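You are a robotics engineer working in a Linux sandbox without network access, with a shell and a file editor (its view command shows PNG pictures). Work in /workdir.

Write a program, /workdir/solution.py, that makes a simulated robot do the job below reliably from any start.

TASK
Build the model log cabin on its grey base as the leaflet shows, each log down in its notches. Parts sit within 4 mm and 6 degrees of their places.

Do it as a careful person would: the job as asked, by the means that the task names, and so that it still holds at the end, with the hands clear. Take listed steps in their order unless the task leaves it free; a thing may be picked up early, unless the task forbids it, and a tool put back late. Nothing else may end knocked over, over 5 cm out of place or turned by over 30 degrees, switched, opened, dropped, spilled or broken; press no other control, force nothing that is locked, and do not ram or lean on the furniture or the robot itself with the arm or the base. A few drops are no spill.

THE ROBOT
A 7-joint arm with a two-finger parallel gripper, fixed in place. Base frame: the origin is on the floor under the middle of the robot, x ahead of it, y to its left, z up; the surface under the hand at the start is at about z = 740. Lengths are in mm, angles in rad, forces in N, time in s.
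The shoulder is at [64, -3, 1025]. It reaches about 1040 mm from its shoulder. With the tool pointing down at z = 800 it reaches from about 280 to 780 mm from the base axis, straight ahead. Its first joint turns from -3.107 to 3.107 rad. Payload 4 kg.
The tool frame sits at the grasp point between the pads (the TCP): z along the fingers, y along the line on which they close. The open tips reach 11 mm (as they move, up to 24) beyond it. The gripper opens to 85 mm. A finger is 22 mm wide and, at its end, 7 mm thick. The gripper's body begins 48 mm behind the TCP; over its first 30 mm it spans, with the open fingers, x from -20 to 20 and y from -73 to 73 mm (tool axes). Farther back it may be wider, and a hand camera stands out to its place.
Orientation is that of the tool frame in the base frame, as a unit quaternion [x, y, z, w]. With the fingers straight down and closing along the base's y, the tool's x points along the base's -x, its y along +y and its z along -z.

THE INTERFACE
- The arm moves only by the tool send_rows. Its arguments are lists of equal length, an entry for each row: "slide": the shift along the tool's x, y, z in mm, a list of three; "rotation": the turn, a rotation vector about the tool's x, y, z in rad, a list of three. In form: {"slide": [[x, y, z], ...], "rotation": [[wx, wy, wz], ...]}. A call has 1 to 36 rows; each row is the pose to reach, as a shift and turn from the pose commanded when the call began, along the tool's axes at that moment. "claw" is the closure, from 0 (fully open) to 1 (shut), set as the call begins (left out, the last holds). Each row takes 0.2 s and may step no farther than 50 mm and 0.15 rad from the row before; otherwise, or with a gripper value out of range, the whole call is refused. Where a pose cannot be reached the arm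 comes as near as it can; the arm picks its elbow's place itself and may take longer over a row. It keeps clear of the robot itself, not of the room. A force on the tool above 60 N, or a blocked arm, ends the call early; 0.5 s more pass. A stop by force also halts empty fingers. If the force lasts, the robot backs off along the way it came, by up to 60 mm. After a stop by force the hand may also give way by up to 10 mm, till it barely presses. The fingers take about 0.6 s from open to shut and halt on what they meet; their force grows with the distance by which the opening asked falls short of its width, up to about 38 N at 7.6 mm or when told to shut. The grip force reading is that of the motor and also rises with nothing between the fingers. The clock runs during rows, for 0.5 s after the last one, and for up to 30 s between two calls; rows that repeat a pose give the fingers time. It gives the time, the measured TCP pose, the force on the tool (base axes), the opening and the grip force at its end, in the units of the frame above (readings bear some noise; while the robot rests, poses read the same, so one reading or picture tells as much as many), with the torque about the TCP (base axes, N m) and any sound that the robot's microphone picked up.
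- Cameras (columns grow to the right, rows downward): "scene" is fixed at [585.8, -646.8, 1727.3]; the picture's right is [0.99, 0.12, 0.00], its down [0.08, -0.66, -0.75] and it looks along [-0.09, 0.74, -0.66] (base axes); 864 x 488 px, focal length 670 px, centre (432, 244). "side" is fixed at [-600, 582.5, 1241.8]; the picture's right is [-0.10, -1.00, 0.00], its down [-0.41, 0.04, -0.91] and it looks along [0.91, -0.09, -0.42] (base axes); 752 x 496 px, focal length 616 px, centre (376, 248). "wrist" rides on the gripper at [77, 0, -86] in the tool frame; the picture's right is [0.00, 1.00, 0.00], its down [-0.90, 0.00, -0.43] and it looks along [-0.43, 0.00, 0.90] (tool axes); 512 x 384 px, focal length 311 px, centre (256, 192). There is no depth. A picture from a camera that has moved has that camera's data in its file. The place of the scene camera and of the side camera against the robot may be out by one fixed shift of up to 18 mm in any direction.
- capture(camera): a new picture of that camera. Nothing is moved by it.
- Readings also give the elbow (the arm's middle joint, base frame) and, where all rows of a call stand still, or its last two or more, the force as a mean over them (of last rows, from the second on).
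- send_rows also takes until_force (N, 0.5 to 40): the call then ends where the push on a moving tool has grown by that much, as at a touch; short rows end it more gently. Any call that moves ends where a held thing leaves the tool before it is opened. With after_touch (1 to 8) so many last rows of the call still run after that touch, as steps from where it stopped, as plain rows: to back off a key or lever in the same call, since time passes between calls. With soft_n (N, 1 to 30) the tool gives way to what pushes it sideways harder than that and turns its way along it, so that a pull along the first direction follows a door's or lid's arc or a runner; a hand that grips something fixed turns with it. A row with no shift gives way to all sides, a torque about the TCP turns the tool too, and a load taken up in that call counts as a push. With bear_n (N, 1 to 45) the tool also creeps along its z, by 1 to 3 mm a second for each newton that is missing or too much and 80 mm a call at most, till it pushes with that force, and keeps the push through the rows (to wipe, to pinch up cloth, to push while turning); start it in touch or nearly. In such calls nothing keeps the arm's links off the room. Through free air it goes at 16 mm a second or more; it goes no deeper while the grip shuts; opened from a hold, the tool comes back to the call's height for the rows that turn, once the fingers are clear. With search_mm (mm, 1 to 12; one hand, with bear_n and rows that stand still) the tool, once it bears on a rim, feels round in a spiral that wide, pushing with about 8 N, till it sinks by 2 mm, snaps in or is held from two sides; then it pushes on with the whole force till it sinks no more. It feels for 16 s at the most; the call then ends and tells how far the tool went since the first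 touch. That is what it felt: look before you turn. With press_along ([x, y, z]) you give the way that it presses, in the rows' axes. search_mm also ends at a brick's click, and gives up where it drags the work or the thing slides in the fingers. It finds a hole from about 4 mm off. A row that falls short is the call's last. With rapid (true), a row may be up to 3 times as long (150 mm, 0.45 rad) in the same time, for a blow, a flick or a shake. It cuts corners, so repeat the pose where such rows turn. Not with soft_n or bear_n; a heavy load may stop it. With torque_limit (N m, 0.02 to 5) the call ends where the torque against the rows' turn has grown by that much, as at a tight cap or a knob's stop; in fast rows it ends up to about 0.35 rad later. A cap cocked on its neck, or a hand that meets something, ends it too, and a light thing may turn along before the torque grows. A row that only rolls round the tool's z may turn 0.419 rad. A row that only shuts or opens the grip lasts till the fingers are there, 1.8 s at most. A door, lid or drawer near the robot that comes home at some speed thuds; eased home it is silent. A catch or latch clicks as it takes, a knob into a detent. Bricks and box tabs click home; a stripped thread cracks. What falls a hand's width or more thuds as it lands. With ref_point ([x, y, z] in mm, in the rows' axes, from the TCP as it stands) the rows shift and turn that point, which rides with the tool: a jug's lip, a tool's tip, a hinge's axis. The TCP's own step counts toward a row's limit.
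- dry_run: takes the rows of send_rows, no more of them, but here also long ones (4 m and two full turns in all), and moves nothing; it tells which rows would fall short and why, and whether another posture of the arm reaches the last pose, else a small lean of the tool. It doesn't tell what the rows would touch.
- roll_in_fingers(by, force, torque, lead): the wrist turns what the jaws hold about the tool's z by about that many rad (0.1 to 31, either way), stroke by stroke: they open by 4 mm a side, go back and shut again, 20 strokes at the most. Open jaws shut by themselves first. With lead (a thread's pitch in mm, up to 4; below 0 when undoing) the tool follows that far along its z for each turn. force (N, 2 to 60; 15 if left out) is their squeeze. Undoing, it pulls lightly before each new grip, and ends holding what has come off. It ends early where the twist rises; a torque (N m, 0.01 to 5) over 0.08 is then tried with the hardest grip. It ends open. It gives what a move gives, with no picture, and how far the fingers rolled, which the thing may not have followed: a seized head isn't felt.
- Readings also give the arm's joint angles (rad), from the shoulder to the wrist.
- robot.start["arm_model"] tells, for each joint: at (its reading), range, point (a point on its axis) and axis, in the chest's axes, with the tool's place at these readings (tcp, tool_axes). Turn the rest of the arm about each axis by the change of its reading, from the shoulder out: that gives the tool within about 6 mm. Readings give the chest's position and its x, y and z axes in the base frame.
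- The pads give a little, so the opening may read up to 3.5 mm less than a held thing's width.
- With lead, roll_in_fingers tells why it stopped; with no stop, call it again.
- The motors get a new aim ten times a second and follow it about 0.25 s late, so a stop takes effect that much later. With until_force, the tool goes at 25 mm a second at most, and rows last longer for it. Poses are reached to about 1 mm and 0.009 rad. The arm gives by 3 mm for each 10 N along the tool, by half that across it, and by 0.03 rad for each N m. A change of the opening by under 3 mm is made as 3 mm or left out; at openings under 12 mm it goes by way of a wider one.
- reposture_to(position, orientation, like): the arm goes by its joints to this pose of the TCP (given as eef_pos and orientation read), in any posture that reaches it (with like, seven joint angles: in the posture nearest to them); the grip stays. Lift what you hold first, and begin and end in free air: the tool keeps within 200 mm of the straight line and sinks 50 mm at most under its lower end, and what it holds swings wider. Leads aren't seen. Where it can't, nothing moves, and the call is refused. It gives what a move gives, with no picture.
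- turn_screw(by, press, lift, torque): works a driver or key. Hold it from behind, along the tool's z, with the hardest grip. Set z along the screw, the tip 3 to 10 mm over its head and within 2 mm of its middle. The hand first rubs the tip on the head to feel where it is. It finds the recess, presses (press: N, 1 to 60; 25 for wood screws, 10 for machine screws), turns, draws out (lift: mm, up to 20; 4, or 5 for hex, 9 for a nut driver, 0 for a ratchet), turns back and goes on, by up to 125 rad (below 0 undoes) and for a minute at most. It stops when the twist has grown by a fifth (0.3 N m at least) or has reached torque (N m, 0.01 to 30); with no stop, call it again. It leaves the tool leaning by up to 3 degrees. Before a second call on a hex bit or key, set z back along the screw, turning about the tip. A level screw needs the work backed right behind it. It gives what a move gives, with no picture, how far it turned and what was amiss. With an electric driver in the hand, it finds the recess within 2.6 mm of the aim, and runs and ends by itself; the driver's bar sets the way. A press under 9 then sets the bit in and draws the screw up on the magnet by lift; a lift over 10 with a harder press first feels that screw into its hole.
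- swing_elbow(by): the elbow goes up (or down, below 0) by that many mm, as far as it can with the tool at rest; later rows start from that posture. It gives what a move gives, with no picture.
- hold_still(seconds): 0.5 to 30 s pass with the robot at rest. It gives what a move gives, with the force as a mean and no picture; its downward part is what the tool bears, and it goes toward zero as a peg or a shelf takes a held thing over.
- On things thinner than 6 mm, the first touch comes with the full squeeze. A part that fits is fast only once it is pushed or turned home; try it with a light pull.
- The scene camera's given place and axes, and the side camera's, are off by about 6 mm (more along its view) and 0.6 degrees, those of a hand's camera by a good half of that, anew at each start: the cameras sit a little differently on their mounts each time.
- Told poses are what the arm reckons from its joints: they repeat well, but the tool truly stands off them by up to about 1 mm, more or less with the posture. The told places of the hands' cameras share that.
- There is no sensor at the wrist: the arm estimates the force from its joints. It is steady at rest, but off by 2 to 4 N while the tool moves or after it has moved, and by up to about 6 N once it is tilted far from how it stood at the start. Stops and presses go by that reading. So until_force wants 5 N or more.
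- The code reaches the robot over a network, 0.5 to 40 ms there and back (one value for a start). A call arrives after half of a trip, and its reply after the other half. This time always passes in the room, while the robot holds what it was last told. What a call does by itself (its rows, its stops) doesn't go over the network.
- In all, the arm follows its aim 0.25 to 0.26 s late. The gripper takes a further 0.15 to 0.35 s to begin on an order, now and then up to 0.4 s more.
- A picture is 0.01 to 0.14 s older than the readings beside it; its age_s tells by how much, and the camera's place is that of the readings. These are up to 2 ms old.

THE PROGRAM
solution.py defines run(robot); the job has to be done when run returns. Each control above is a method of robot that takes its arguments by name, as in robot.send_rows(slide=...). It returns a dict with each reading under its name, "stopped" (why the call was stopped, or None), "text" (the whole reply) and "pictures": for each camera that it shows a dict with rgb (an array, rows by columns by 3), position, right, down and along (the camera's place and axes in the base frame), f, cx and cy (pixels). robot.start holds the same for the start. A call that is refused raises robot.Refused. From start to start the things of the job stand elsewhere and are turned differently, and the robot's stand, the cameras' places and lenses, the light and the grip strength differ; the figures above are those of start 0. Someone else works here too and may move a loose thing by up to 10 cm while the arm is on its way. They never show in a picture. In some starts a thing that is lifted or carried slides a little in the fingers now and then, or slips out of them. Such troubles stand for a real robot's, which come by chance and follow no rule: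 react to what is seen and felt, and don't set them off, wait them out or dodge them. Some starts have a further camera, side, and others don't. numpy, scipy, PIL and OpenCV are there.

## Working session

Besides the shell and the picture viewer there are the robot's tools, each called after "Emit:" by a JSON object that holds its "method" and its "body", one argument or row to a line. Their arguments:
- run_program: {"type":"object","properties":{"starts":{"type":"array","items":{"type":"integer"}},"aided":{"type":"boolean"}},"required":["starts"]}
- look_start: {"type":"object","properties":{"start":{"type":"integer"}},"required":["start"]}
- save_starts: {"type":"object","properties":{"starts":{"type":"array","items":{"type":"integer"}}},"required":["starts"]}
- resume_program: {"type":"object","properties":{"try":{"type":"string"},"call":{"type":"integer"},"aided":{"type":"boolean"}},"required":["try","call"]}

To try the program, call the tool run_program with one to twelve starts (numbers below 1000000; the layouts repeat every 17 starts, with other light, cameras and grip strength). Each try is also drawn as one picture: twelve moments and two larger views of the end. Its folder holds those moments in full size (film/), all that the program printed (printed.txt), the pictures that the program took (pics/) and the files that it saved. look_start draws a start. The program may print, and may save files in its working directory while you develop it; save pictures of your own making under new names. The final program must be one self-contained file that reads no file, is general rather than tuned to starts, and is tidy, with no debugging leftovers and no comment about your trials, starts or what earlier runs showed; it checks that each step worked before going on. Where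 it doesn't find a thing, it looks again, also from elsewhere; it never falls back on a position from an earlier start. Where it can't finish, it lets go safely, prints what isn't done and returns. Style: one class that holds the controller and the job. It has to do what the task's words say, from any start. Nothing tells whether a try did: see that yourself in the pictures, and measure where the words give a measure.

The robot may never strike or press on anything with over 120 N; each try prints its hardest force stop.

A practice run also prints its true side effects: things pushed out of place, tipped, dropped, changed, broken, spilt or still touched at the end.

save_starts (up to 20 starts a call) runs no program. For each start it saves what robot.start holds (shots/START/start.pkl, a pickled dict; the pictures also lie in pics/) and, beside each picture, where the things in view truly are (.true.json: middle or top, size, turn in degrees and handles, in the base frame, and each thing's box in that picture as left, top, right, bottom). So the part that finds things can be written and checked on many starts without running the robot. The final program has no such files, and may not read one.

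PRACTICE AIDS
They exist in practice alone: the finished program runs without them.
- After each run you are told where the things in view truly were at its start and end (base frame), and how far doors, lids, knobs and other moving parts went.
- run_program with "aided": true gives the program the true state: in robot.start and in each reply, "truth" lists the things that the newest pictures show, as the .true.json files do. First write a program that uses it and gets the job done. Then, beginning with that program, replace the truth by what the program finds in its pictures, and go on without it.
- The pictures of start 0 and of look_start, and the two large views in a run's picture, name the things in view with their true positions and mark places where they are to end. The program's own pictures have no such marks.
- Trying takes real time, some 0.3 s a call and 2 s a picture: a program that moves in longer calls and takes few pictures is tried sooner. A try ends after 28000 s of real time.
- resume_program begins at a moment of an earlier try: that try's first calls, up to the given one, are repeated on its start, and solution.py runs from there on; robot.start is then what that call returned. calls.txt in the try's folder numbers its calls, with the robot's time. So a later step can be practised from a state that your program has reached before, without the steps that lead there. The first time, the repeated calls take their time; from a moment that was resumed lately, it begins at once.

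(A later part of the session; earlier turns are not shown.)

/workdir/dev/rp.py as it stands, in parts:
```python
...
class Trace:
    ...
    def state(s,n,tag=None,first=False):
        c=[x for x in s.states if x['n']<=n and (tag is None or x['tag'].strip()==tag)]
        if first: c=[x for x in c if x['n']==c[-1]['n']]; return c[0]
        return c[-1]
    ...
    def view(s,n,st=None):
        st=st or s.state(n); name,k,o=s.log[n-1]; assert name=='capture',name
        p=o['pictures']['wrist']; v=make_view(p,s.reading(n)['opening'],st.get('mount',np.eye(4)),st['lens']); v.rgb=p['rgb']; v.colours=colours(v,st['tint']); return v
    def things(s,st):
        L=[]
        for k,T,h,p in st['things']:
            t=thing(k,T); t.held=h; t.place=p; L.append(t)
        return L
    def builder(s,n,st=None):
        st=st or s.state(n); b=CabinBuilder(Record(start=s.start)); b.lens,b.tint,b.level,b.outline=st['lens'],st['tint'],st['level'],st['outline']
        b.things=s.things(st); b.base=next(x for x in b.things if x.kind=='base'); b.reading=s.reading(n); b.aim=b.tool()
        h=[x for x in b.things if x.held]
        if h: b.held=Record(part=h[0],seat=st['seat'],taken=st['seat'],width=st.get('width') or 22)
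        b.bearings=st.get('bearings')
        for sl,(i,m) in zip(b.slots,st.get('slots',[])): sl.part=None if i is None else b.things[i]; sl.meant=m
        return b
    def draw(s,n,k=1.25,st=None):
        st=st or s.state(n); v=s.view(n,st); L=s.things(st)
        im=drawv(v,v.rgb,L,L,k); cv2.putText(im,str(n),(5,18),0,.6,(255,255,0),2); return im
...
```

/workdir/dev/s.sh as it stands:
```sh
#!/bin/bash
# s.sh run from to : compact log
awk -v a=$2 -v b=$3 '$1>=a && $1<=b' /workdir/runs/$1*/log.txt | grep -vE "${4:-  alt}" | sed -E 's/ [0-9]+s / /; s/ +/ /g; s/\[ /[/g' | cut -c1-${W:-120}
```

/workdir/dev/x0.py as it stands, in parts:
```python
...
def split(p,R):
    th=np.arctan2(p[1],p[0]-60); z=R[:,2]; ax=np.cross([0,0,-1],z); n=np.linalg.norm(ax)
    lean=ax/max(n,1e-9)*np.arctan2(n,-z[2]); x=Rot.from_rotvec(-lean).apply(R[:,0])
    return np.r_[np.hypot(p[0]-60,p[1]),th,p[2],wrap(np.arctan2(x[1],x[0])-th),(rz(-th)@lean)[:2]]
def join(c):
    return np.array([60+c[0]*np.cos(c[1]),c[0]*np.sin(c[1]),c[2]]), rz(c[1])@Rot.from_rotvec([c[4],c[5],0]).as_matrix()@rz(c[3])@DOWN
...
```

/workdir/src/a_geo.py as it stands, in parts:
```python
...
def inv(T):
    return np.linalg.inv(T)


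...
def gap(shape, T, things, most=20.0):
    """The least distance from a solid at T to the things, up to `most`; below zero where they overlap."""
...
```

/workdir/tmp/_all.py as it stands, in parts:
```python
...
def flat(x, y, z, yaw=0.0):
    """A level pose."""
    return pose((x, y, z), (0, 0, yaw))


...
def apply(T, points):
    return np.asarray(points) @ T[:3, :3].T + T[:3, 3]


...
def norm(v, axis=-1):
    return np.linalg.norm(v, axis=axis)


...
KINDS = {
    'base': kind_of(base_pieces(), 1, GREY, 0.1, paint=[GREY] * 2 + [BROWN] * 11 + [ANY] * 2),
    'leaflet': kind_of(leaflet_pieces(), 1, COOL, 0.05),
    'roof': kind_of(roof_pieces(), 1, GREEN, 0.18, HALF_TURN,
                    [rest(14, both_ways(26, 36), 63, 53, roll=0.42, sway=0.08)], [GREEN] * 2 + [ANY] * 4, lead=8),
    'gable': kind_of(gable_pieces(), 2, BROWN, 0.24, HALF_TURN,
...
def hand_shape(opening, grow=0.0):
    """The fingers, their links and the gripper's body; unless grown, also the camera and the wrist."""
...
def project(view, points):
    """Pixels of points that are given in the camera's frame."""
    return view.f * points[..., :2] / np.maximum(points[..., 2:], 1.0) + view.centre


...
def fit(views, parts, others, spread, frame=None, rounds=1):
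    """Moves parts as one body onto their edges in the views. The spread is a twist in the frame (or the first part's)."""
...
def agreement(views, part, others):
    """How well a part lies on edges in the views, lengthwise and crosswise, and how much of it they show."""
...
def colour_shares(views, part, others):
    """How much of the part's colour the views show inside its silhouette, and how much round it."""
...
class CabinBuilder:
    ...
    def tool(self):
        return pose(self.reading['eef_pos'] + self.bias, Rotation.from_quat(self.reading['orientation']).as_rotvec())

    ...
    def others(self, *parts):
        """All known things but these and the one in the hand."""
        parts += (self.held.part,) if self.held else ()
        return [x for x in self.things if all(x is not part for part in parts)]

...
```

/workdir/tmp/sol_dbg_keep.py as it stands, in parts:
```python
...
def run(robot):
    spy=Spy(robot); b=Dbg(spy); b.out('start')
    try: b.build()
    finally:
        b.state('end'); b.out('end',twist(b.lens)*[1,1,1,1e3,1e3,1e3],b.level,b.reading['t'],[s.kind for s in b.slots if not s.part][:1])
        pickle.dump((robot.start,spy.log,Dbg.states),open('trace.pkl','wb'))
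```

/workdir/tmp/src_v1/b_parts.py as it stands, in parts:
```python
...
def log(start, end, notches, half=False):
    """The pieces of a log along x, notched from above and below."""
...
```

View /workdir/tmp/o1.png

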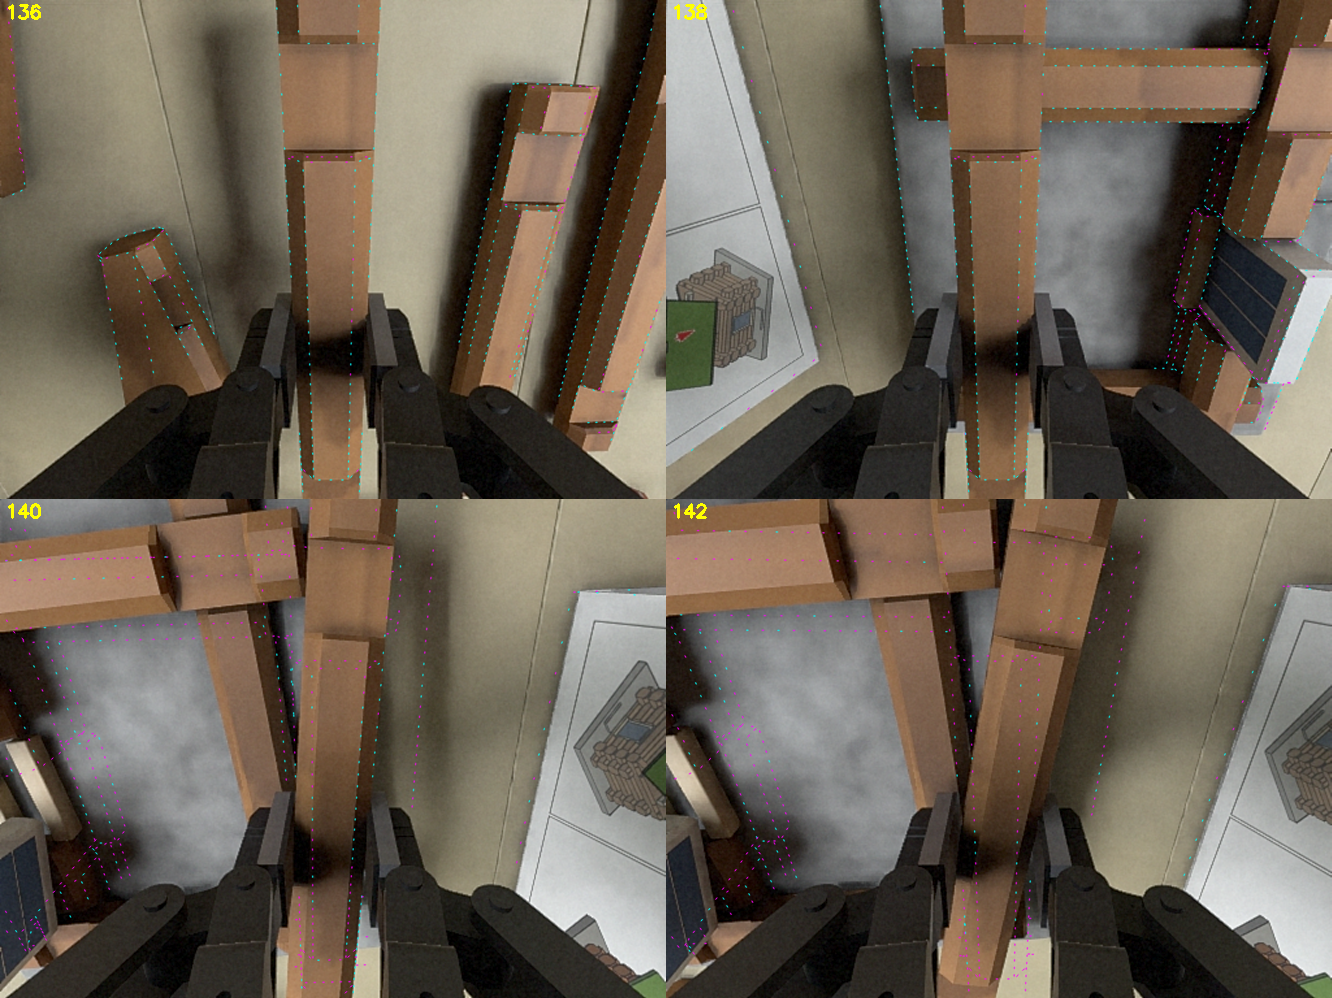

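View /workdir/tmp/o.png

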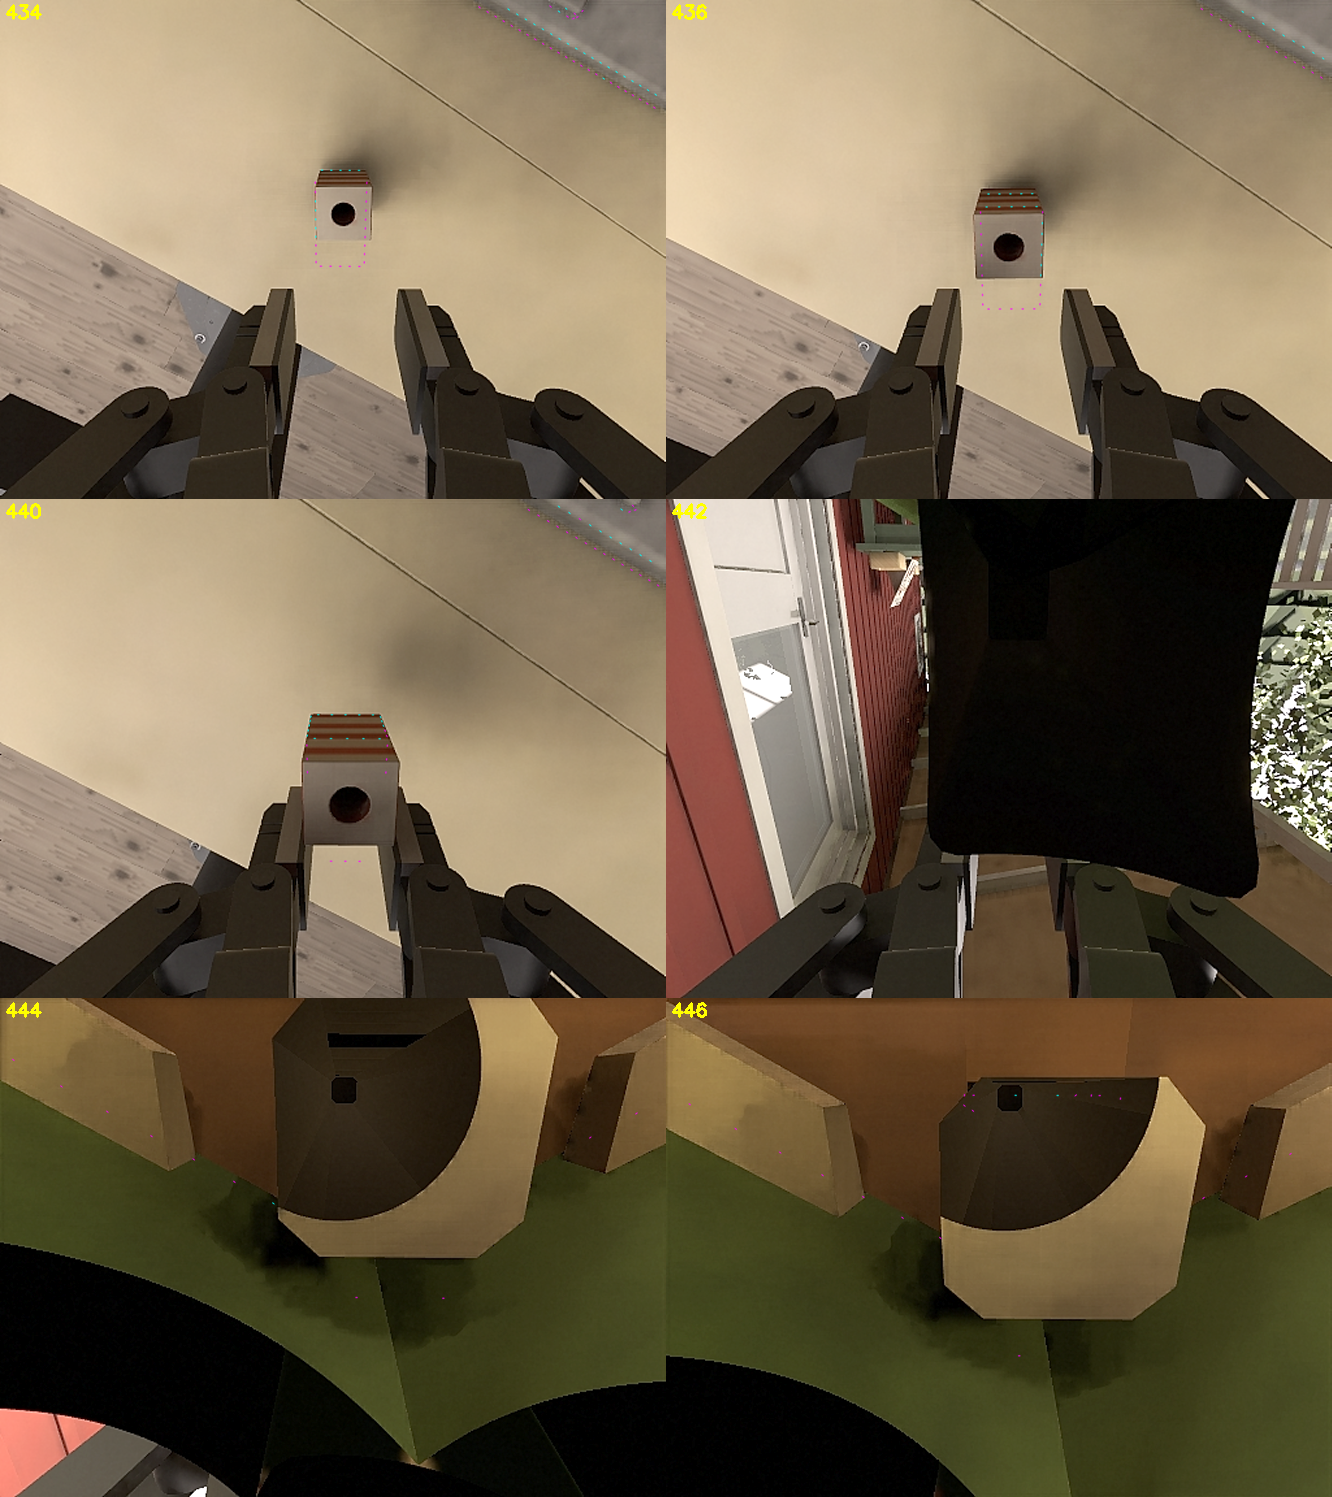

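```bash
cd /workdir/dev && sed -n 60,161p ../src/a_geo.py; cat > t34.py <<'E'
from rp import *
t=Trace('017_start28')
for n in (442,444,446):
    st=t.state(n); b=t.builder(n,st)
    T=b.tool(); roof=[x for x in b.things if x.kind=='roof']
    print(np.round(inv(b.base.T)@T,2)[:3].tolist(), gap(hand_shape(22),T,roof), gap(hand_shape(22),T,b.others()))
print([ (i+1,o['stopped']) for i,(n,k,o) in enumerate(t.log) if o.get('stopped') and 'chang' not in o['stopped']])
E
python t34.py; cat t25.py
```

```text
def apart(A, B):
    """Distance and angle between two poses."""
    change = twist(inv(A) @ B)
    return norm(change[:3]), norm(change[3:])


def yaw_of(T):
    return np.arctan2(T[1, 0], T[0, 0])


def heading(angle):
    return np.array([np.cos(angle), np.sin(angle), 0])


def ramp(x, low, high):
    return np.clip((x - low) / (high - low), 0, 1)


def wrap(angle, period=2 * PI):
    return (angle + period / 2) % period - period / 2


def box(xs, ys, zs):
    return np.array(list(itertools.product(xs, ys, zs)), float)


def bar(xs, section):
    """A prism along x with the given (y, z) section."""
    return np.array([(x, y, z) for x in xs for y, z in section], float)


def solid(pieces, step=4.0):
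    """A union of convex pieces: their planes, and points along the union's edges."""
    planes, edges = [], []
    for corners in pieces:
        faces = ConvexHull(corners).equations
        faces = faces[np.unique(faces.round(3) + 0.0, axis=0, return_index=True)[1]]
        planes.append(faces)
        on = np.abs(corners @ faces[:, :3].T + faces[:, 3]) < 1e-2
        for i, j in itertools.combinations(range(len(corners)), 2):
            length = norm(corners[j] - corners[i])
            if (on[i] & on[j]).sum() >= 2 and length > 2.5:
                n = max(2, round(length / step))
                along = (corners[j] - corners[i]) / length
                edges += [np.r_[corners[i] + along * length * (k + 0.5) / n, along] for k in range(n)]
    most = max(map(len, planes))
    shape = Record(pieces=pieces, corners=np.vstack(pieces),
                   planes=np.array([np.resize(p, (most, 4)) for p in planes]).swapaxes(0, 1))
    shape.radius = norm(shape.corners).max()
    edges = np.array(edges)
    edges = edges[np.unique(edges[:, :3].round(1), axis=0, return_index=True)[1]]
    points, along = edges[:, :3], edges[:, 3:]

    # An edge between two pieces that lie flush is none; of the others, keep the faces on both sides.
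    u = np.cross(along, (0.31, 0.57, 0.76))
    u /= norm(u)[:, None]
    turn = np.linspace(0, 2 * PI, 72, endpoint=False)[:, None]
    ring = u[:, None] * np.cos(turn) + np.cross(along, u)[:, None] * np.sin(turn)
    inside = depth(shape, points[:, None] + 0.2 * ring) > -1e-6
    count = inside.sum(1)
    real = (np.abs(count - 36) > 3) & (count < 70) & (count > 0)
    rows = np.arange(len(points))
    sides = np.stack([ring[rows, (inside & ~np.roll(inside, k, 1)).argmax(1)] for k in (1, -1)], 1)
    reach = np.arange(0.5, 6.1, 0.5)
    level = depth(shape, points[:, None, None] + sides[:, :, None] * reach[:, None])
    width = 0.5 + 0.5 * np.cumprod(np.abs(level) < 0.1 + 0.09 * reach, axis=2).sum(2)
    shape.points, shape.along, shape.sides = points[real], along[real], (sides * width[..., None])[real]
    shape.wire = np.vstack([shape.points, np.unique(shape.corners, axis=0), [piece.mean(0) for piece in pieces]])
    return shape


def depth(shape, points):
    """How deep the points lie in a solid; below zero outside."""
    heights = shape.planes[..., :3] @ points.reshape(-1, 3).T + shape.planes[..., 3:]
    return -heights.max(0).min(0).reshape(points.shape[:-1])


def hidden(shape, eye, points, slack=0.4):
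    """Which of the points a solid hides from the eye (all in the solid's frame)."""
    start = (shape.planes[..., :3] @ eye + shape.planes[..., 3] + slack * 0.2)[..., None]
    rate = shape.planes[..., :3] @ (points - eye).T
    rate[np.abs(rate) < 1e-9] = 1e-9
    t = -start / rate
    enter = np.where(rate < 0, t, 0).max(0)
    leave = np.where(rate > 0, t, 9).min(0)
    return ((enter < leave) & (enter < 1 - slack / norm(points - eye))).any(0)


def gap(shape, T, things, most=20.0):
    """The least distance from a solid at T to the things, up to `most`; below zero where they overlap."""
    for thing in things:
        A = inv(thing.T) @ T
        if norm(A[:3, 3]) < shape.radius + thing.shape.radius + most:
            for body, points in ((thing.shape, apply(A, shape.wire)), (shape, apply(inv(A), thing.shape.wire))):
                near = ((points > body.corners.min(0) - most) & (points < body.corners.max(0) + most)).all(1)
                if near.any():
                    most = min(most, -depth(body, points[near]).max())
                if most < 0:
                    return most
    return most
[[0.06, 0.0, -1.0, 23.53], [0.0, -1.0, -0.0, 0.15], [-1.0, -0.0, -0.06, 220.78]] 6.959142508296964 6.959142508296964
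[[0.06, 0.0, -1.0, 23.76], [0.0, -1.0, -0.0, 0.42], [-1.0, -0.0, -0.06, 199.48]] 5.818145085089114 5.818145085089114
[[0.06, 0.0, -1.0, 23.53], [0.0, -1.0, -0.0, 0.15], [-1.0, -0.0, -0.06, 196.28]] 5.387253883121332 5.387253883121332
[(760, 'stopped in row 3: the force on the tool passed its limit at 60 N (the readings are from after the stop); the commanded pose is now the measured one')]
from rp import *
from multiprocessing import Pool
def one(run):
    t=Trace(run); R=[]; rng=np.random.default_rng(1)
    ns=[n for n in range(50,len(t.log)) if t.log[n-1][0]=='capture' and t.reading(n)['opening']>0 and t.state(n)['seat'] is None and t.state(n-1)['tag']=='grip']
    for n in ns[:22]:
        st=t.state(n-1); b=t.builder(n-1,st); v=t.view(n,st)
        for p in b.loose():
            o=b.others(p); T=p.T
            for case in (0,1,2):
                p.T=T if case==0 else T@pose((rng.choice([-1,1])*rng.uniform(15,60),0,0)) if case==1 else flat(*(heading(rng.uniform(0,7))*rng.uniform(15,70)))@T
                if case and (gap(p.shape,p.T,o)<0 or rng.random()<.4): continue
                sh=agreement([v],p,o)[1]/len(p.shape.points)
                if sh<.3:
                    if case==0: break
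                    continue
                fit([v],[p],o,np.array([2,2,.5,.004,.004,2.5/p.shape.radius]),flat(*p.T[:3,3]))
                R.append((run,n,p.kind,case,sh,agreement([v],p,o)[0],*colour_shares([v],p,o)))
            p.T=T
    return R
if __name__=='__main__':
    R=sum(Pool(2).map(one,sys.argv[1:]),[]); pickle.dump(R,open('../tmp/t25.pkl','wb'))
    for kind in KINDS:
        for case in (0,1,2):
            A=np.array([r[4:] for r in R if r[2]==kind and r[3]==case])
            if len(A): 
                q=(0,3,50) if case==0 else (50,90,100)
                print(f'{kind:9}',case,len(A),'agr',np.percentile(A[:,1],q),'in',np.percentile(A[:,2],q),'prod',np.percentile(A[:,1]*A[:,2],q),'old',np.percentile(A[:,1]*(A[:,2]-A[:,3]),q))
```

```bash
cd /workdir/dev && W=150 ./s.sh 017_start28 745 765 | cut -c1-150; cat > t35.py <<'E'
from rp import *
from multiprocessing import Pool
def one(run):
    t=Trace(run); R=[]
    G=[s for s in t.states if s['tag']=='grip']
    for s in G:
        n=s['n']; caps=[k for k in range(n+1,min(n+9,len(t.log))) if t.log[k-1][0]=='capture'][:3]
        h=[x for x in t.states if x['n']==caps[-1] and x['tag']==' held'] if len(caps)==3 else []
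        if not h: continue
        i=[j for j,x in enumerate(h[0]['things']) if x[2]][0]
        b=t.builder(n,s)
        if len(h[0]['things'])!=len(s['things']): continue
        p=b.things[i]; o=b.others(p); row=[]
        for k in caps[:2]:
            v=t.view(k,s); fit([v],[p],o,np.array([2,2,.5,.004,.004,2.5/p.shape.radius]),flat(*p.T[:3,3]))
            a,sh=agreement([v],p,o); row+=[a,sh/len(p.shape.points),a*(.35+.65*colour_shares([v],p,o)[0])]
        bb=t.builder(caps[2],h[0]); v=t.view(caps[2],h[0]); q=bb.things[i]
        R.append((run,n,p.kind,*row,agreement([v],q,bb.others()+[v.hand])[0]))
    return R
if __name__=='__main__':
    R=sum(Pool(2).map(one,sys.argv[1:]),[]); pickle.dump(R,open('../tmp/t35.pkl','wb'))
    for kind in KINDS:
        A=np.array([r[3:] for r in R if r[2]==kind])
        if len(A):
            print(kind,len(A))
            for nm,c in (('agr70',0),('score70',2),('agr38',3),('shown38',4),('score38',5),('held',6)): print('   ',nm,np.round(np.sort(A[:,c])[:5],2),np.round(np.median(A[:,c]),2))
E
python t35.py 017_start18 017_start20 017_start21 017_start22 017_start27 017_start28 015_start25 015_start30 015_start31 015_start32 015_start33 012_start0 012_start12
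```

```text
758 SEARCH 27 ['gable', 'long log', 'cross log', 'short log', 'beam', 'door']
758 tried gable 0.07 0.06 0.06 0.05 0.03 0.01
758 tried long log 0.08 0.08 0.08 0.08 0.06 0.06 0.04 0.04
758 tried cross log 0.08 0.08 0.08 0.07 0.07 0.06 0.06 0.06
758 tried short log 0.13 0.13 0.13 0.13 0.13 0.13 0.12 0.12
758 tried beam 0.04 0.02 0.02 0.02 0.01 0.0 0.0 0.0
758 tried door 0.21 0.17 0.17 0.11 0.1 0.08 0.06 0.06
758 found door 0.21 [966.38 268.22 767.73] [0.08 -0.02 1. ]
758 searched ['gable', 'long log', 'cross log', 'short log', 'beam']
758 grip door False 7.02 0.0 17
760 send stopped in row 3: the force on the tool passe err [57.22 -2.16 -49.95 0.06 0.54 0.24] F [0.1, -1.1, -0.8] open 16.3
760 grip door True 13.97 0.12 17
761 elbow 1198.2 1217.9 1222.06 2.17 None
roof 10
    agr70 [0.47 0.51 0.54 0.6  0.62] 0.63
    score70 [0.39 0.4  0.45 0.49 0.52] 0.53
    agr38 [0.46 0.5  0.51 0.55 0.59] 0.6
    shown38 [0.42 0.44 0.46 0.46 0.47] 0.47
    score38 [0.35 0.4  0.41 0.44 0.46] 0.49
    held [0.6  0.6  0.61 0.62 0.63] 0.64
gable 22
    agr70 [0.47 0.47 0.48 0.48 0.5 ] 0.54
    score70 [0.46 0.46 0.48 0.48 0.5 ] 0.53
    agr38 [0.44 0.46 0.46 0.49 0.5 ] 0.52
    shown38 [0.38 0.6  0.6  0.6  0.6 ] 0.63
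    score38 [0.43 0.45 0.46 0.49 0.49] 0.51
    held [0.38 0.45 0.46 0.48 0.49] 0.55
long log 43
    agr70 [0.41 0.42 0.43 0.44 0.45] 0.54
    score70 [0.41 0.41 0.43 0.43 0.45] 0.54
    agr38 [0.35 0.47 0.47 0.48 0.48] 0.55
    shown38 [0.38 0.47 0.56 0.56 0.56] 0.57
    score38 [0.35 0.46 0.47 0.48 0.48] 0.55
    held [0.28 0.38 0.38 0.38 0.39] 0.5
cross log 61
    agr70 [0.49 0.49 0.49 0.5  0.5 ] 0.57
    score70 [0.47 0.49 0.49 0.49 0.49] 0.55
    agr38 [0.45 0.48 0.48 0.49 0.5 ] 0.55
    shown38 [0.58 0.58 0.58 0.59 0.63] 0.66
    score38 [0.45 0.47 0.48 0.48 0.48] 0.53
    held [0.38 0.38 0.42 0.42 0.42] 0.53
short log 43
    agr70 [0.43 0.45 0.46 0.46 0.47] 0.53
    score70 [0.43 0.44 0.45 0.45 0.46] 0.52
    agr38 [0.39 0.42 0.42 0.44 0.45] 0.51
    shown38 [0.6  0.62 0.63 0.63 0.63] 0.65
    score38 [0.38 0.41 0.41 0.44 0.44] 0.5
    held [0.35 0.37 0.39 0.4  0.43] 0.48
beam 9
    agr70 [0.37 0.39 0.47 0.48 0.54] 0.54
    score70 [0.27 0.33 0.41 0.42 0.48] 0.48
    agr38 [0.35 0.5  0.51 0.54 0.55] 0.55
    shown38 [0.69 0.7  0.7  0.7  0.71] 0.71
    score38 [0.22 0.44 0.46 0.48 0.49] 0.49
    held [0.45 0.5  0.5  0.51 0.53] 0.53
door 11
    agr70 [0.46 0.46 0.51 0.52 0.52] 0.53
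    score70 [0.33 0.34 0.35 0.37 0.38] 0.39
    agr38 [0.38 0.45 0.45 0.46 0.51] 0.51
    shown38 [0.77 0.8  0.8  0.81 0.81] 0.81
    score38 [0.25 0.29 0.3  0.31 0.31] 0.31
    held [0.29 0.34 0.37 0.38 0.42] 0.49
chimney 7
    agr70 [0.53 0.57 0.58 0.59 0.62] 0.59
    score70 [0.39 0.45 0.46 0.5  0.53] 0.5
    agr38 [0.55 0.59 0.6  0.62 0.64] 0.62
    shown38 [0.9  0.9  0.92 0.92 0.93] 0.92
    score38 [0.42 0.45 0.45 0.48 0.49] 0.48
    held [0.66 0.67 0.68 0.75 0.76] 0.75
```

```bash
cd /workdir/dev && cat > t36.py <<'E'
from rp import *
from multiprocessing import Pool
def one(run):
    t=Trace(run); R=[]; first=[s for s in t.states if s['tag']=='grip'][0]['n']
    lines=[l for l in open(f'/workdir/runs/{run}/log.txt') if ' SEARCH ' in l]
    nv={int(l.split()[0]):int(l.split()[3]) for l in lines}
    for s in t.states:
        if s['tag']!='found' or s['outline'] is None: continue
        k=s['things'][-1][0]; n=s['n']
        if k in('base','leaflet') or not s['lens'][0,3]: continue
        if n not in nv and k not in('door','chimney','beam'): continue
        caps=[i for i in range(2,n+1) if t.log[i-1][0]=='capture' and 'wrist' in t.log[i-1][2]['pictures']][-nv.get(n,99):]
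        L=t.things(s); p=L[-1]
        caps=sorted(caps,key=lambda i:norm(np.array(t.log[i-1][2]['pictures']['wrist']['position'][:2])-p.T[:2,3]))[:6]
        V=[t.view(i,s) for i in caps]
        a,sh=agreement(V,p,L[:-1]); c=colour_shares(V,p,L[:-1])
        R.append(f'{k:9} {run[:3]}/{run[9:]:3} {n:4} v{nv.get(n,0):2} a {a:.2f} sh {sh/len(p.shape.points):.1f} in {c[0]:.2f} out {c[1]:.2f} s {a*(c[0]-c[1]):.2f} {np.round(p.T[:3,3]).astype(int)} {np.round(p.T[2,:3],1)}')
    return R
if __name__=='__main__':
    R=sum(Pool(2).map(one,sys.argv[1:]),[]); print('\n'.join(sorted(R)))
E
python t36.py 017_start18 017_start20 017_start21 017_start22 017_start24 017_start27 017_start28 015_start25 015_start30 015_start31 015_start32 015_start33 012_start0 012_start12 012_start8 012_start9| cut -c1-110 | awk '{print}' | head -130
```

```text
beam      012/0     40 v 0 a 0.45 sh 1.9 in 0.58 out 0.05 s 0.24 [300 362 745] [-0. -0.  1.]
beam      012/0    340 v 4 a 0.53 sh 2.6 in 0.73 out 0.02 s 0.38 [300 362 746] [-0.   0.1  1. ]
beam      012/12    41 v 0 a 0.54 sh 1.9 in 0.55 out 0.02 s 0.29 [392 293 745] [ 0. -0.  1.]
beam      012/12   234 v 4 a 0.61 sh 2.9 in 0.75 out 0.00 s 0.46 [392 293 746] [0. 0. 1.]
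beam      012/12   372 v 4 a 0.58 sh 2.9 in 0.74 out 0.00 s 0.43 [392 293 746] [0. 0. 1.]
beam      012/8     45 v 0 a 0.59 sh 1.6 in 0.61 out 0.28 s 0.19 [ 328 -133  745] [0. 0. 1.]
beam      012/9     41 v 0 a 0.40 sh 1.0 in 0.71 out 0.21 s 0.20 [269 336 744] [ 0. -0.  1.]
beam      012/9    358 v 4 a 0.55 sh 2.7 in 0.75 out 0.14 s 0.33 [271 338 746] [-0.  0.  1.]
beam      015/25    45 v 0 a 0.51 sh 1.8 in 0.63 out 0.30 s 0.17 [ 327 -132  745] [ 0. -0.  1.]
beam      015/30    45 v 0 a 0.47 sh 2.1 in 0.57 out 0.01 s 0.26 [301 323 745] [-0. -0.  1.]
beam      015/31    44 v 0 a 0.55 sh 1.5 in 0.54 out 0.06 s 0.26 [248 249 746] [-0.  0.  1.]
beam      015/32    45 v 0 a 0.55 sh 1.4 in 0.53 out 0.05 s 0.27 [353 -16 745] [ 0. -0.  1.]
beam      015/33    36 v 0 a 0.52 sh 2.3 in 0.57 out 0.01 s 0.29 [554  81 746] [-0.  0.  1.]
beam      017/18    47 v 0 a 0.57 sh 1.5 in 0.54 out 0.02 s 0.30 [369 163 745] [0. 0. 1.]
beam      017/20    46 v 0 a 0.55 sh 1.2 in 0.59 out 0.05 s 0.30 [450  -3 745] [-0.  0.  1.]
beam      017/21    42 v 0 a 0.41 sh 1.1 in 0.67 out 0.00 s 0.27 [468  76 746] [ 0. -0.  1.]
beam      017/22    42 v 0 a 0.47 sh 1.1 in 0.58 out 0.02 s 0.26 [274 301 746] [-0.  0.  1.]
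beam      017/24    42 v 0 a 0.32 sh 1.2 in 0.54 out 0.02 s 0.17 [391 279 745] [0. 0. 1.]
beam      017/27    43 v 0 a 0.52 sh 1.5 in 0.50 out 0.02 s 0.25 [228 299 745] [-0. -0.  1.]
beam      017/28    46 v 0 a 0.57 sh 1.5 in 0.61 out 0.22 s 0.22 [390 101 745] [ 0. -0.  1.]
chimney   012/0     40 v 0 a 0.56 sh 2.7 in 0.90 out 0.02 s 0.49 [288 655 759] [0. 0. 1.]
chimney   012/12    90 v24 a 0.53 sh 4.4 in 0.69 out 0.01 s 0.36 [292 373 761] [-0.  0.  1.]
chimney   012/8    100 v27 a 0.42 sh 3.3 in 0.75 out 0.05 s 0.30 [358  79 762] [-0.1  0.   1. ]
chimney   012/9     41 v 0 a 0.57 sh 2.6 in 0.87 out 0.03 s 0.48 [675 379 759] [ 0. -0.  1.]
chimney   015/25    45 v 0 a 0.47 sh 2.7 in 0.72 out 0.04 s 0.32 [355  78 759] [-0. -0.  1.]
chimney   015/30    45 v 0 a 0.42 sh 3.1 in 0.80 out 0.04 s 0.32 [623 354 759] [0. 0. 1.]
chimney   015/31    44 v 0 a 0.55 sh 3.6 in 0.73 out 0.06 s 0.36 [254 387 760] [-0.  0.  1.]
chimney   015/32    45 v 0 a 0.51 sh 2.7 in 0.83 out 0.07 s 0.39 [420 118 759] [-0. -0.  1.]
chimney   015/33    36 v 0 a 0.50 sh 4.5 in 0.76 out 0.01 s 0.37 [519 232 760] [-0. -0.  1.]
chimney   017/18    47 v 0 a 0.60 sh 3.1 in 0.79 out 0.03 s 0.46 [429 180 759] [-0. -0.  1.]
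chimney   017/20    46 v 0 a 0.58 sh 4.8 in 0.79 out 0.02 s 0.44 [550  95 759] [ 0. -0.  1.]
chimney   017/21    42 v 0 a 0.49 sh 4.2 in 0.82 out 0.05 s 0.38 [617 283 760] [0. 0. 1.]
chimney   017/22    42 v 0 a 0.51 sh 3.9 in 0.76 out 0.06 s 0.36 [293 420 760] [0. 0. 1.]
chimney   017/24    42 v 0 a 0.48 sh 2.8 in 0.82 out 0.05 s 0.36 [491 195 759] [-0.  0.  1.]
chimney   017/27    43 v 0 a 0.52 sh 3.4 in 0.84 out 0.06 s 0.41 [480 336 759] [0. 0. 1.]
chimney   017/28   101 v27 a 0.38 sh 4.3 in 0.57 out 0.01 s 0.21 [439  82 752] [-1.  0. -0.]
chimney   017/28   525 v 4 a 0.63 sh 2.4 in 0.92 out 0.16 s 0.48 [ 603 -131  760] [-0. -0.  1.]
cross log 012/8    133 v 4 a 0.59 sh 2.4 in 0.98 out 0.01 s 0.57 [559 178 772] [0.1 0.  1. ]
cross log 012/9    179 v 4 a 0.56 sh 2.5 in 0.97 out 0.00 s 0.54 [449 323 759] [ 0.1 -0.   1. ]
cross log 015/30   165 v 4 a 0.57 sh 2.3 in 0.98 out 0.00 s 0.56 [308 536 750] [ 0. -0.  1.]
cross log 017/20   184 v 4 a 0.62 sh 2.3 in 0.99 out 0.00 s 0.61 [562 326 750] [ 0.  1. -0.]
door      012/0     40 v 0 a 0.51 sh 3.0 in 0.58 out 0.00 s 0.29 [335 423 766] [ 0. -0.  1.]
door      012/12    41 v 0 a 0.54 sh 3.3 in 0.52 out 0.00 s 0.28 [435 331 766] [ 0. -0.  1.]
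door      012/8     45 v 0 a 0.60 sh 3.2 in 0.59 out 0.00 s 0.35 [426 -10 766] [-0. -0.  1.]
door      012/9     41 v 0 a 0.47 sh 1.0 in 0.55 out 0.01 s 0.26 [354 327 766] [-0. -0.  1.]
door      015/25    45 v 0 a 0.50 sh 3.1 in 0.44 out 0.00 s 0.22 [425  -9 766] [ 0. -0.  1.]
door      015/30    45 v 0 a 0.48 sh 1.8 in 0.43 out 0.00 s 0.20 [380 234 766] [ 0. -0.  1.]
door      015/31    44 v 0 a 0.58 sh 2.2 in 0.45 out 0.00 s 0.26 [356 223 767] [ 0. -0.  1.]
door      015/32    45 v 0 a 0.54 sh 2.4 in 0.44 out 0.00 s 0.24 [408 -12 766] [ 0. -0.  1.]
door      015/33    36 v 0 a 0.55 sh 2.9 in 0.53 out 0.00 s 0.29 [617  93 767] [-0.  0.  1.]
door      017/18    47 v 0 a 0.58 sh 2.3 in 0.53 out 0.00 s 0.30 [369 246 766] [0. 0. 1.]
door      017/20    46 v 0 a 0.43 sh 2.3 in 0.54 out 0.00 s 0.23 [528 -95 766] [0. 0. 1.]
door      017/21    42 v 0 a 0.44 sh 2.9 in 0.61 out 0.00 s 0.27 [550 137 767] [0. 0. 1.]
door      017/22    42 v 0 a 0.49 sh 1.3 in 0.68 out 0.00 s 0.33 [357 307 767] [-0. -0.  1.]
door      017/24    42 v 0 a 0.53 sh 2.3 in 0.54 out 0.00 s 0.28 [442 274 766] [-0.  0.  1.]
door      017/24   230 v 4 a 0.18 sh 1.5 in 0.84 out 0.10 s 0.13 [653 581 762] [-1.  -0.1 -0. ]
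door      017/24   279 v24 a 0.33 sh 2.0 in 0.63 out 0.14 s 0.16 [327 252 768] [0.1 0.2 1. ]
door      017/24   488 v 4 a 0.36 sh 0.6 in 0.64 out 0.03 s 0.22 [525 305 768] [-0.9 -0.4 -0. ]
door      017/24   548 v24 a 0.30 sh 1.9 in 0.60 out 0.12 s 0.14 [327 247 763] [-1.   0.1  0. ]
door      017/24   608 v24 a 0.30 sh 1.9 in 0.60 out 0.12 s 0.15 [327 248 763] [-1.   0.1  0. ]
door      017/24   669 v24 a 0.39 sh 2.9 in 0.48 out 0.09 s 0.16 [438 413 763] [0.  0.6 0.8]
door      017/24   729 v24 a 0.41 sh 3.0 in 0.49 out 0.08 s 0.16 [438 414 762] [0.  0.6 0.8]
door      017/24   790 v24 a 0.39 sh 3.0 in 0.47 out 0.09 s 0.15 [438 414 762] [0.  0.6 0.8]
door      017/24   850 v24 a 0.41 sh 3.0 in 0.48 out 0.09 s 0.16 [439 413 762] [0.  0.6 0.8]
door      017/24   910 v24 a 0.41 sh 3.0 in 0.49 out 0.09 s 0.17 [439 413 762] [0.  0.6 0.8]
door      017/24   921 v 4 a 0.32 sh 2.1 in 0.48 out 0.09 s 0.12 [442 409 764] [-0.7  0.7  0.1]
door      017/24   983 v24 a 0.35 sh 2.6 in 0.51 out 0.07 s 0.15 [441 411 756] [-0.6  0.8 -0.1]
door      017/27    43 v 0 a 0.50 sh 2.5 in 0.59 out 0.00 s 0.29 [348 247 766] [ 0. -0.  1.]
door      017/28    46 v 0 a 0.50 sh 1.4 in 0.51 out 0.00 s 0.25 [484 -55 766] [-0. -0.  1.]
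door      017/28   525 v 4 a 0.24 sh 0.1 in 0.82 out 0.02 s 0.19 [806 262 746] [-0.   1.  -0.1]
door      017/28   541 v 4 a 0.51 sh 1.1 in 0.52 out 0.07 s 0.23 [800 249 745] [-0.1  1.  -0.1]
door      017/28   758 v27 a 0.30 sh 0.6 in 0.85 out 0.16 s 0.21 [966 268 768] [ 0.1 -0.   1. ]
door      017/28   828 v27 a 0.50 sh 0.6 in 0.87 out 0.18 s 0.34 [ 987 -134  747] [-0.  1. -0.]
gable     012/9    376 v 4 a 0.57 sh 2.3 in 1.00 out 0.01 s 0.56 [803 375 750] [-0.   1.  -0.1]
long log  012/12   185 v 4 a 0.55 sh 2.5 in 0.99 out 0.08 s 0.50 [762 205 751] [0. 1. 0.]
long log  012/8    231 v 4 a 0.57 sh 2.8 in 0.99 out 0.18 s 0.46 [ 591 -142  751] [-0.  0.  1.]
long log  012/8    330 v 4 a 0.59 sh 2.5 in 0.98 out 0.14 s 0.49 [ 422 -151  750] [-0.  0.  1.]
long log  012/8    340 v 4 a 0.59 sh 2.5 in 0.98 out 0.14 s 0.50 [ 422 -151  750] [-0.  0.  1.]
long log  012/8    350 v 4 a 0.57 sh 2.5 in 0.98 out 0.14 s 0.48 [ 422 -151  750] [-0.  0.  1.]
long log  012/8    360 v 4 a 0.56 sh 2.5 in 0.98 out 0.14 s 0.47 [ 422 -151  751] [0. 0. 1.]
long log  012/8    370 v 4 a 0.59 sh 2.5 in 0.98 out 0.14 s 0.49 [ 422 -151  750] [-0.  0.  1.]
long log  012/8    380 v 4 a 0.58 sh 2.5 in 0.98 out 0.14 s 0.49 [ 422 -151  750] [-0.  0.  1.]
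long log  012/8    390 v 4 a 0.55 sh 2.5 in 0.98 out 0.14 s 0.46 [ 422 -151  751] [0. 0. 1.]
long log  012/8    400 v 4 a 0.59 sh 2.5 in 0.98 out 0.15 s 0.49 [ 422 -151  750] [-0.  0.  1.]
long log  012/8    410 v 4 a 0.59 sh 2.5 in 0.98 out 0.14 s 0.50 [ 422 -151  750] [-0.  0.  1.]
long log  012/8    420 v 4 a 0.57 sh 2.5 in 0.98 out 0.14 s 0.48 [ 422 -151  751] [0. 0. 1.]
long log  012/8    430 v 4 a 0.57 sh 2.5 in 0.98 out 0.15 s 0.47 [ 422 -151  751] [-0.  0.  1.]
long log  012/8    440 v 4 a 0.57 sh 2.5 in 0.98 out 0.15 s 0.48 [ 422 -151  751] [-0.  0.  1.]
long log  012/8    450 v 4 a 0.58 sh 2.5 in 0.98 out 0.14 s 0.49 [ 422 -151  750] [-0.  0.  1.]
long log  017/21   305 v 4 a 0.46 sh 1.8 in 0.98 out 0.15 s 0.38 [ 576 -110  751] [-0.  -0.6  0.8]
long log  017/21   333 v 4 a 0.46 sh 2.5 in 0.92 out 0.28 s 0.30 [672 122 823] [-0.  -0.3  1. ]
roof      012/0    369 v 4 a 0.71 sh 3.2 in 0.85 out 0.00 s 0.60 [325 781 740] [-0.  0.  1.]
short log 012/8    184 v 4 a 0.62 sh 2.7 in 0.95 out 0.01 s 0.59 [691  42 749] [ 0. -0.  1.]
short log 017/24   222 v 4 a 0.44 sh 1.0 in 0.37 out 0.04 s 0.15 [659 265 749] [0.  0.5 0.9]
short log 017/24   222 v 4 a 0.57 sh 2.1 in 0.99 out 0.08 s 0.52 [658 265 751] [0. 0. 1.]
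```

```bash
cd /workdir/dev && cat > t37.py <<'E'
from rp import *
t=Trace('017_start28'); ims=[]
for n in (525,541,758,828):
    s=[x for x in t.states if x['tag']=='found' and x['n']==n and x['things'][-1][0]=='door'][0]
    p=t.things(s)[-1]
    caps=[i for i in range(n-(60 if n>700 else 8),n+1) if t.log[i-1][0]=='capture']
    def sc(i):
        v=t.view(i,s); q=apply(inv(v.eye),p.T[:3,3]); return np.abs(project(v,q)-v.centre).max()+q[2]/10
    ims.append(t.draw(min(caps,key=sc),1.3,s))
print(s['outline'].round().tolist())
cv2.imwrite('../tmp/o.png',np.vstack([np.hstack(ims[:2]),np.hstack(ims[2:])])[...,::-1])
E
python t37.py
```

```text
[[1070.0, -235.0], [984.0, 471.0], [930.0, 577.0], [826.0, 697.0], [820.0, 703.0], [502.0, 947.0], [236.0, 1031.0], [228.0, 1031.0], [224.0, 1029.0], [222.0, 1027.0], [-106.0, 473.0], [-106.0, 465.0], [42.0, -501.0], [460.0, -961.0], [468.0, -961.0], [708.0, -805.0], [716.0, -797.0], [972.0, -505.0], [1034.0, -351.0], [1068.0, -249.0], [1070.0, -239.0]]
```

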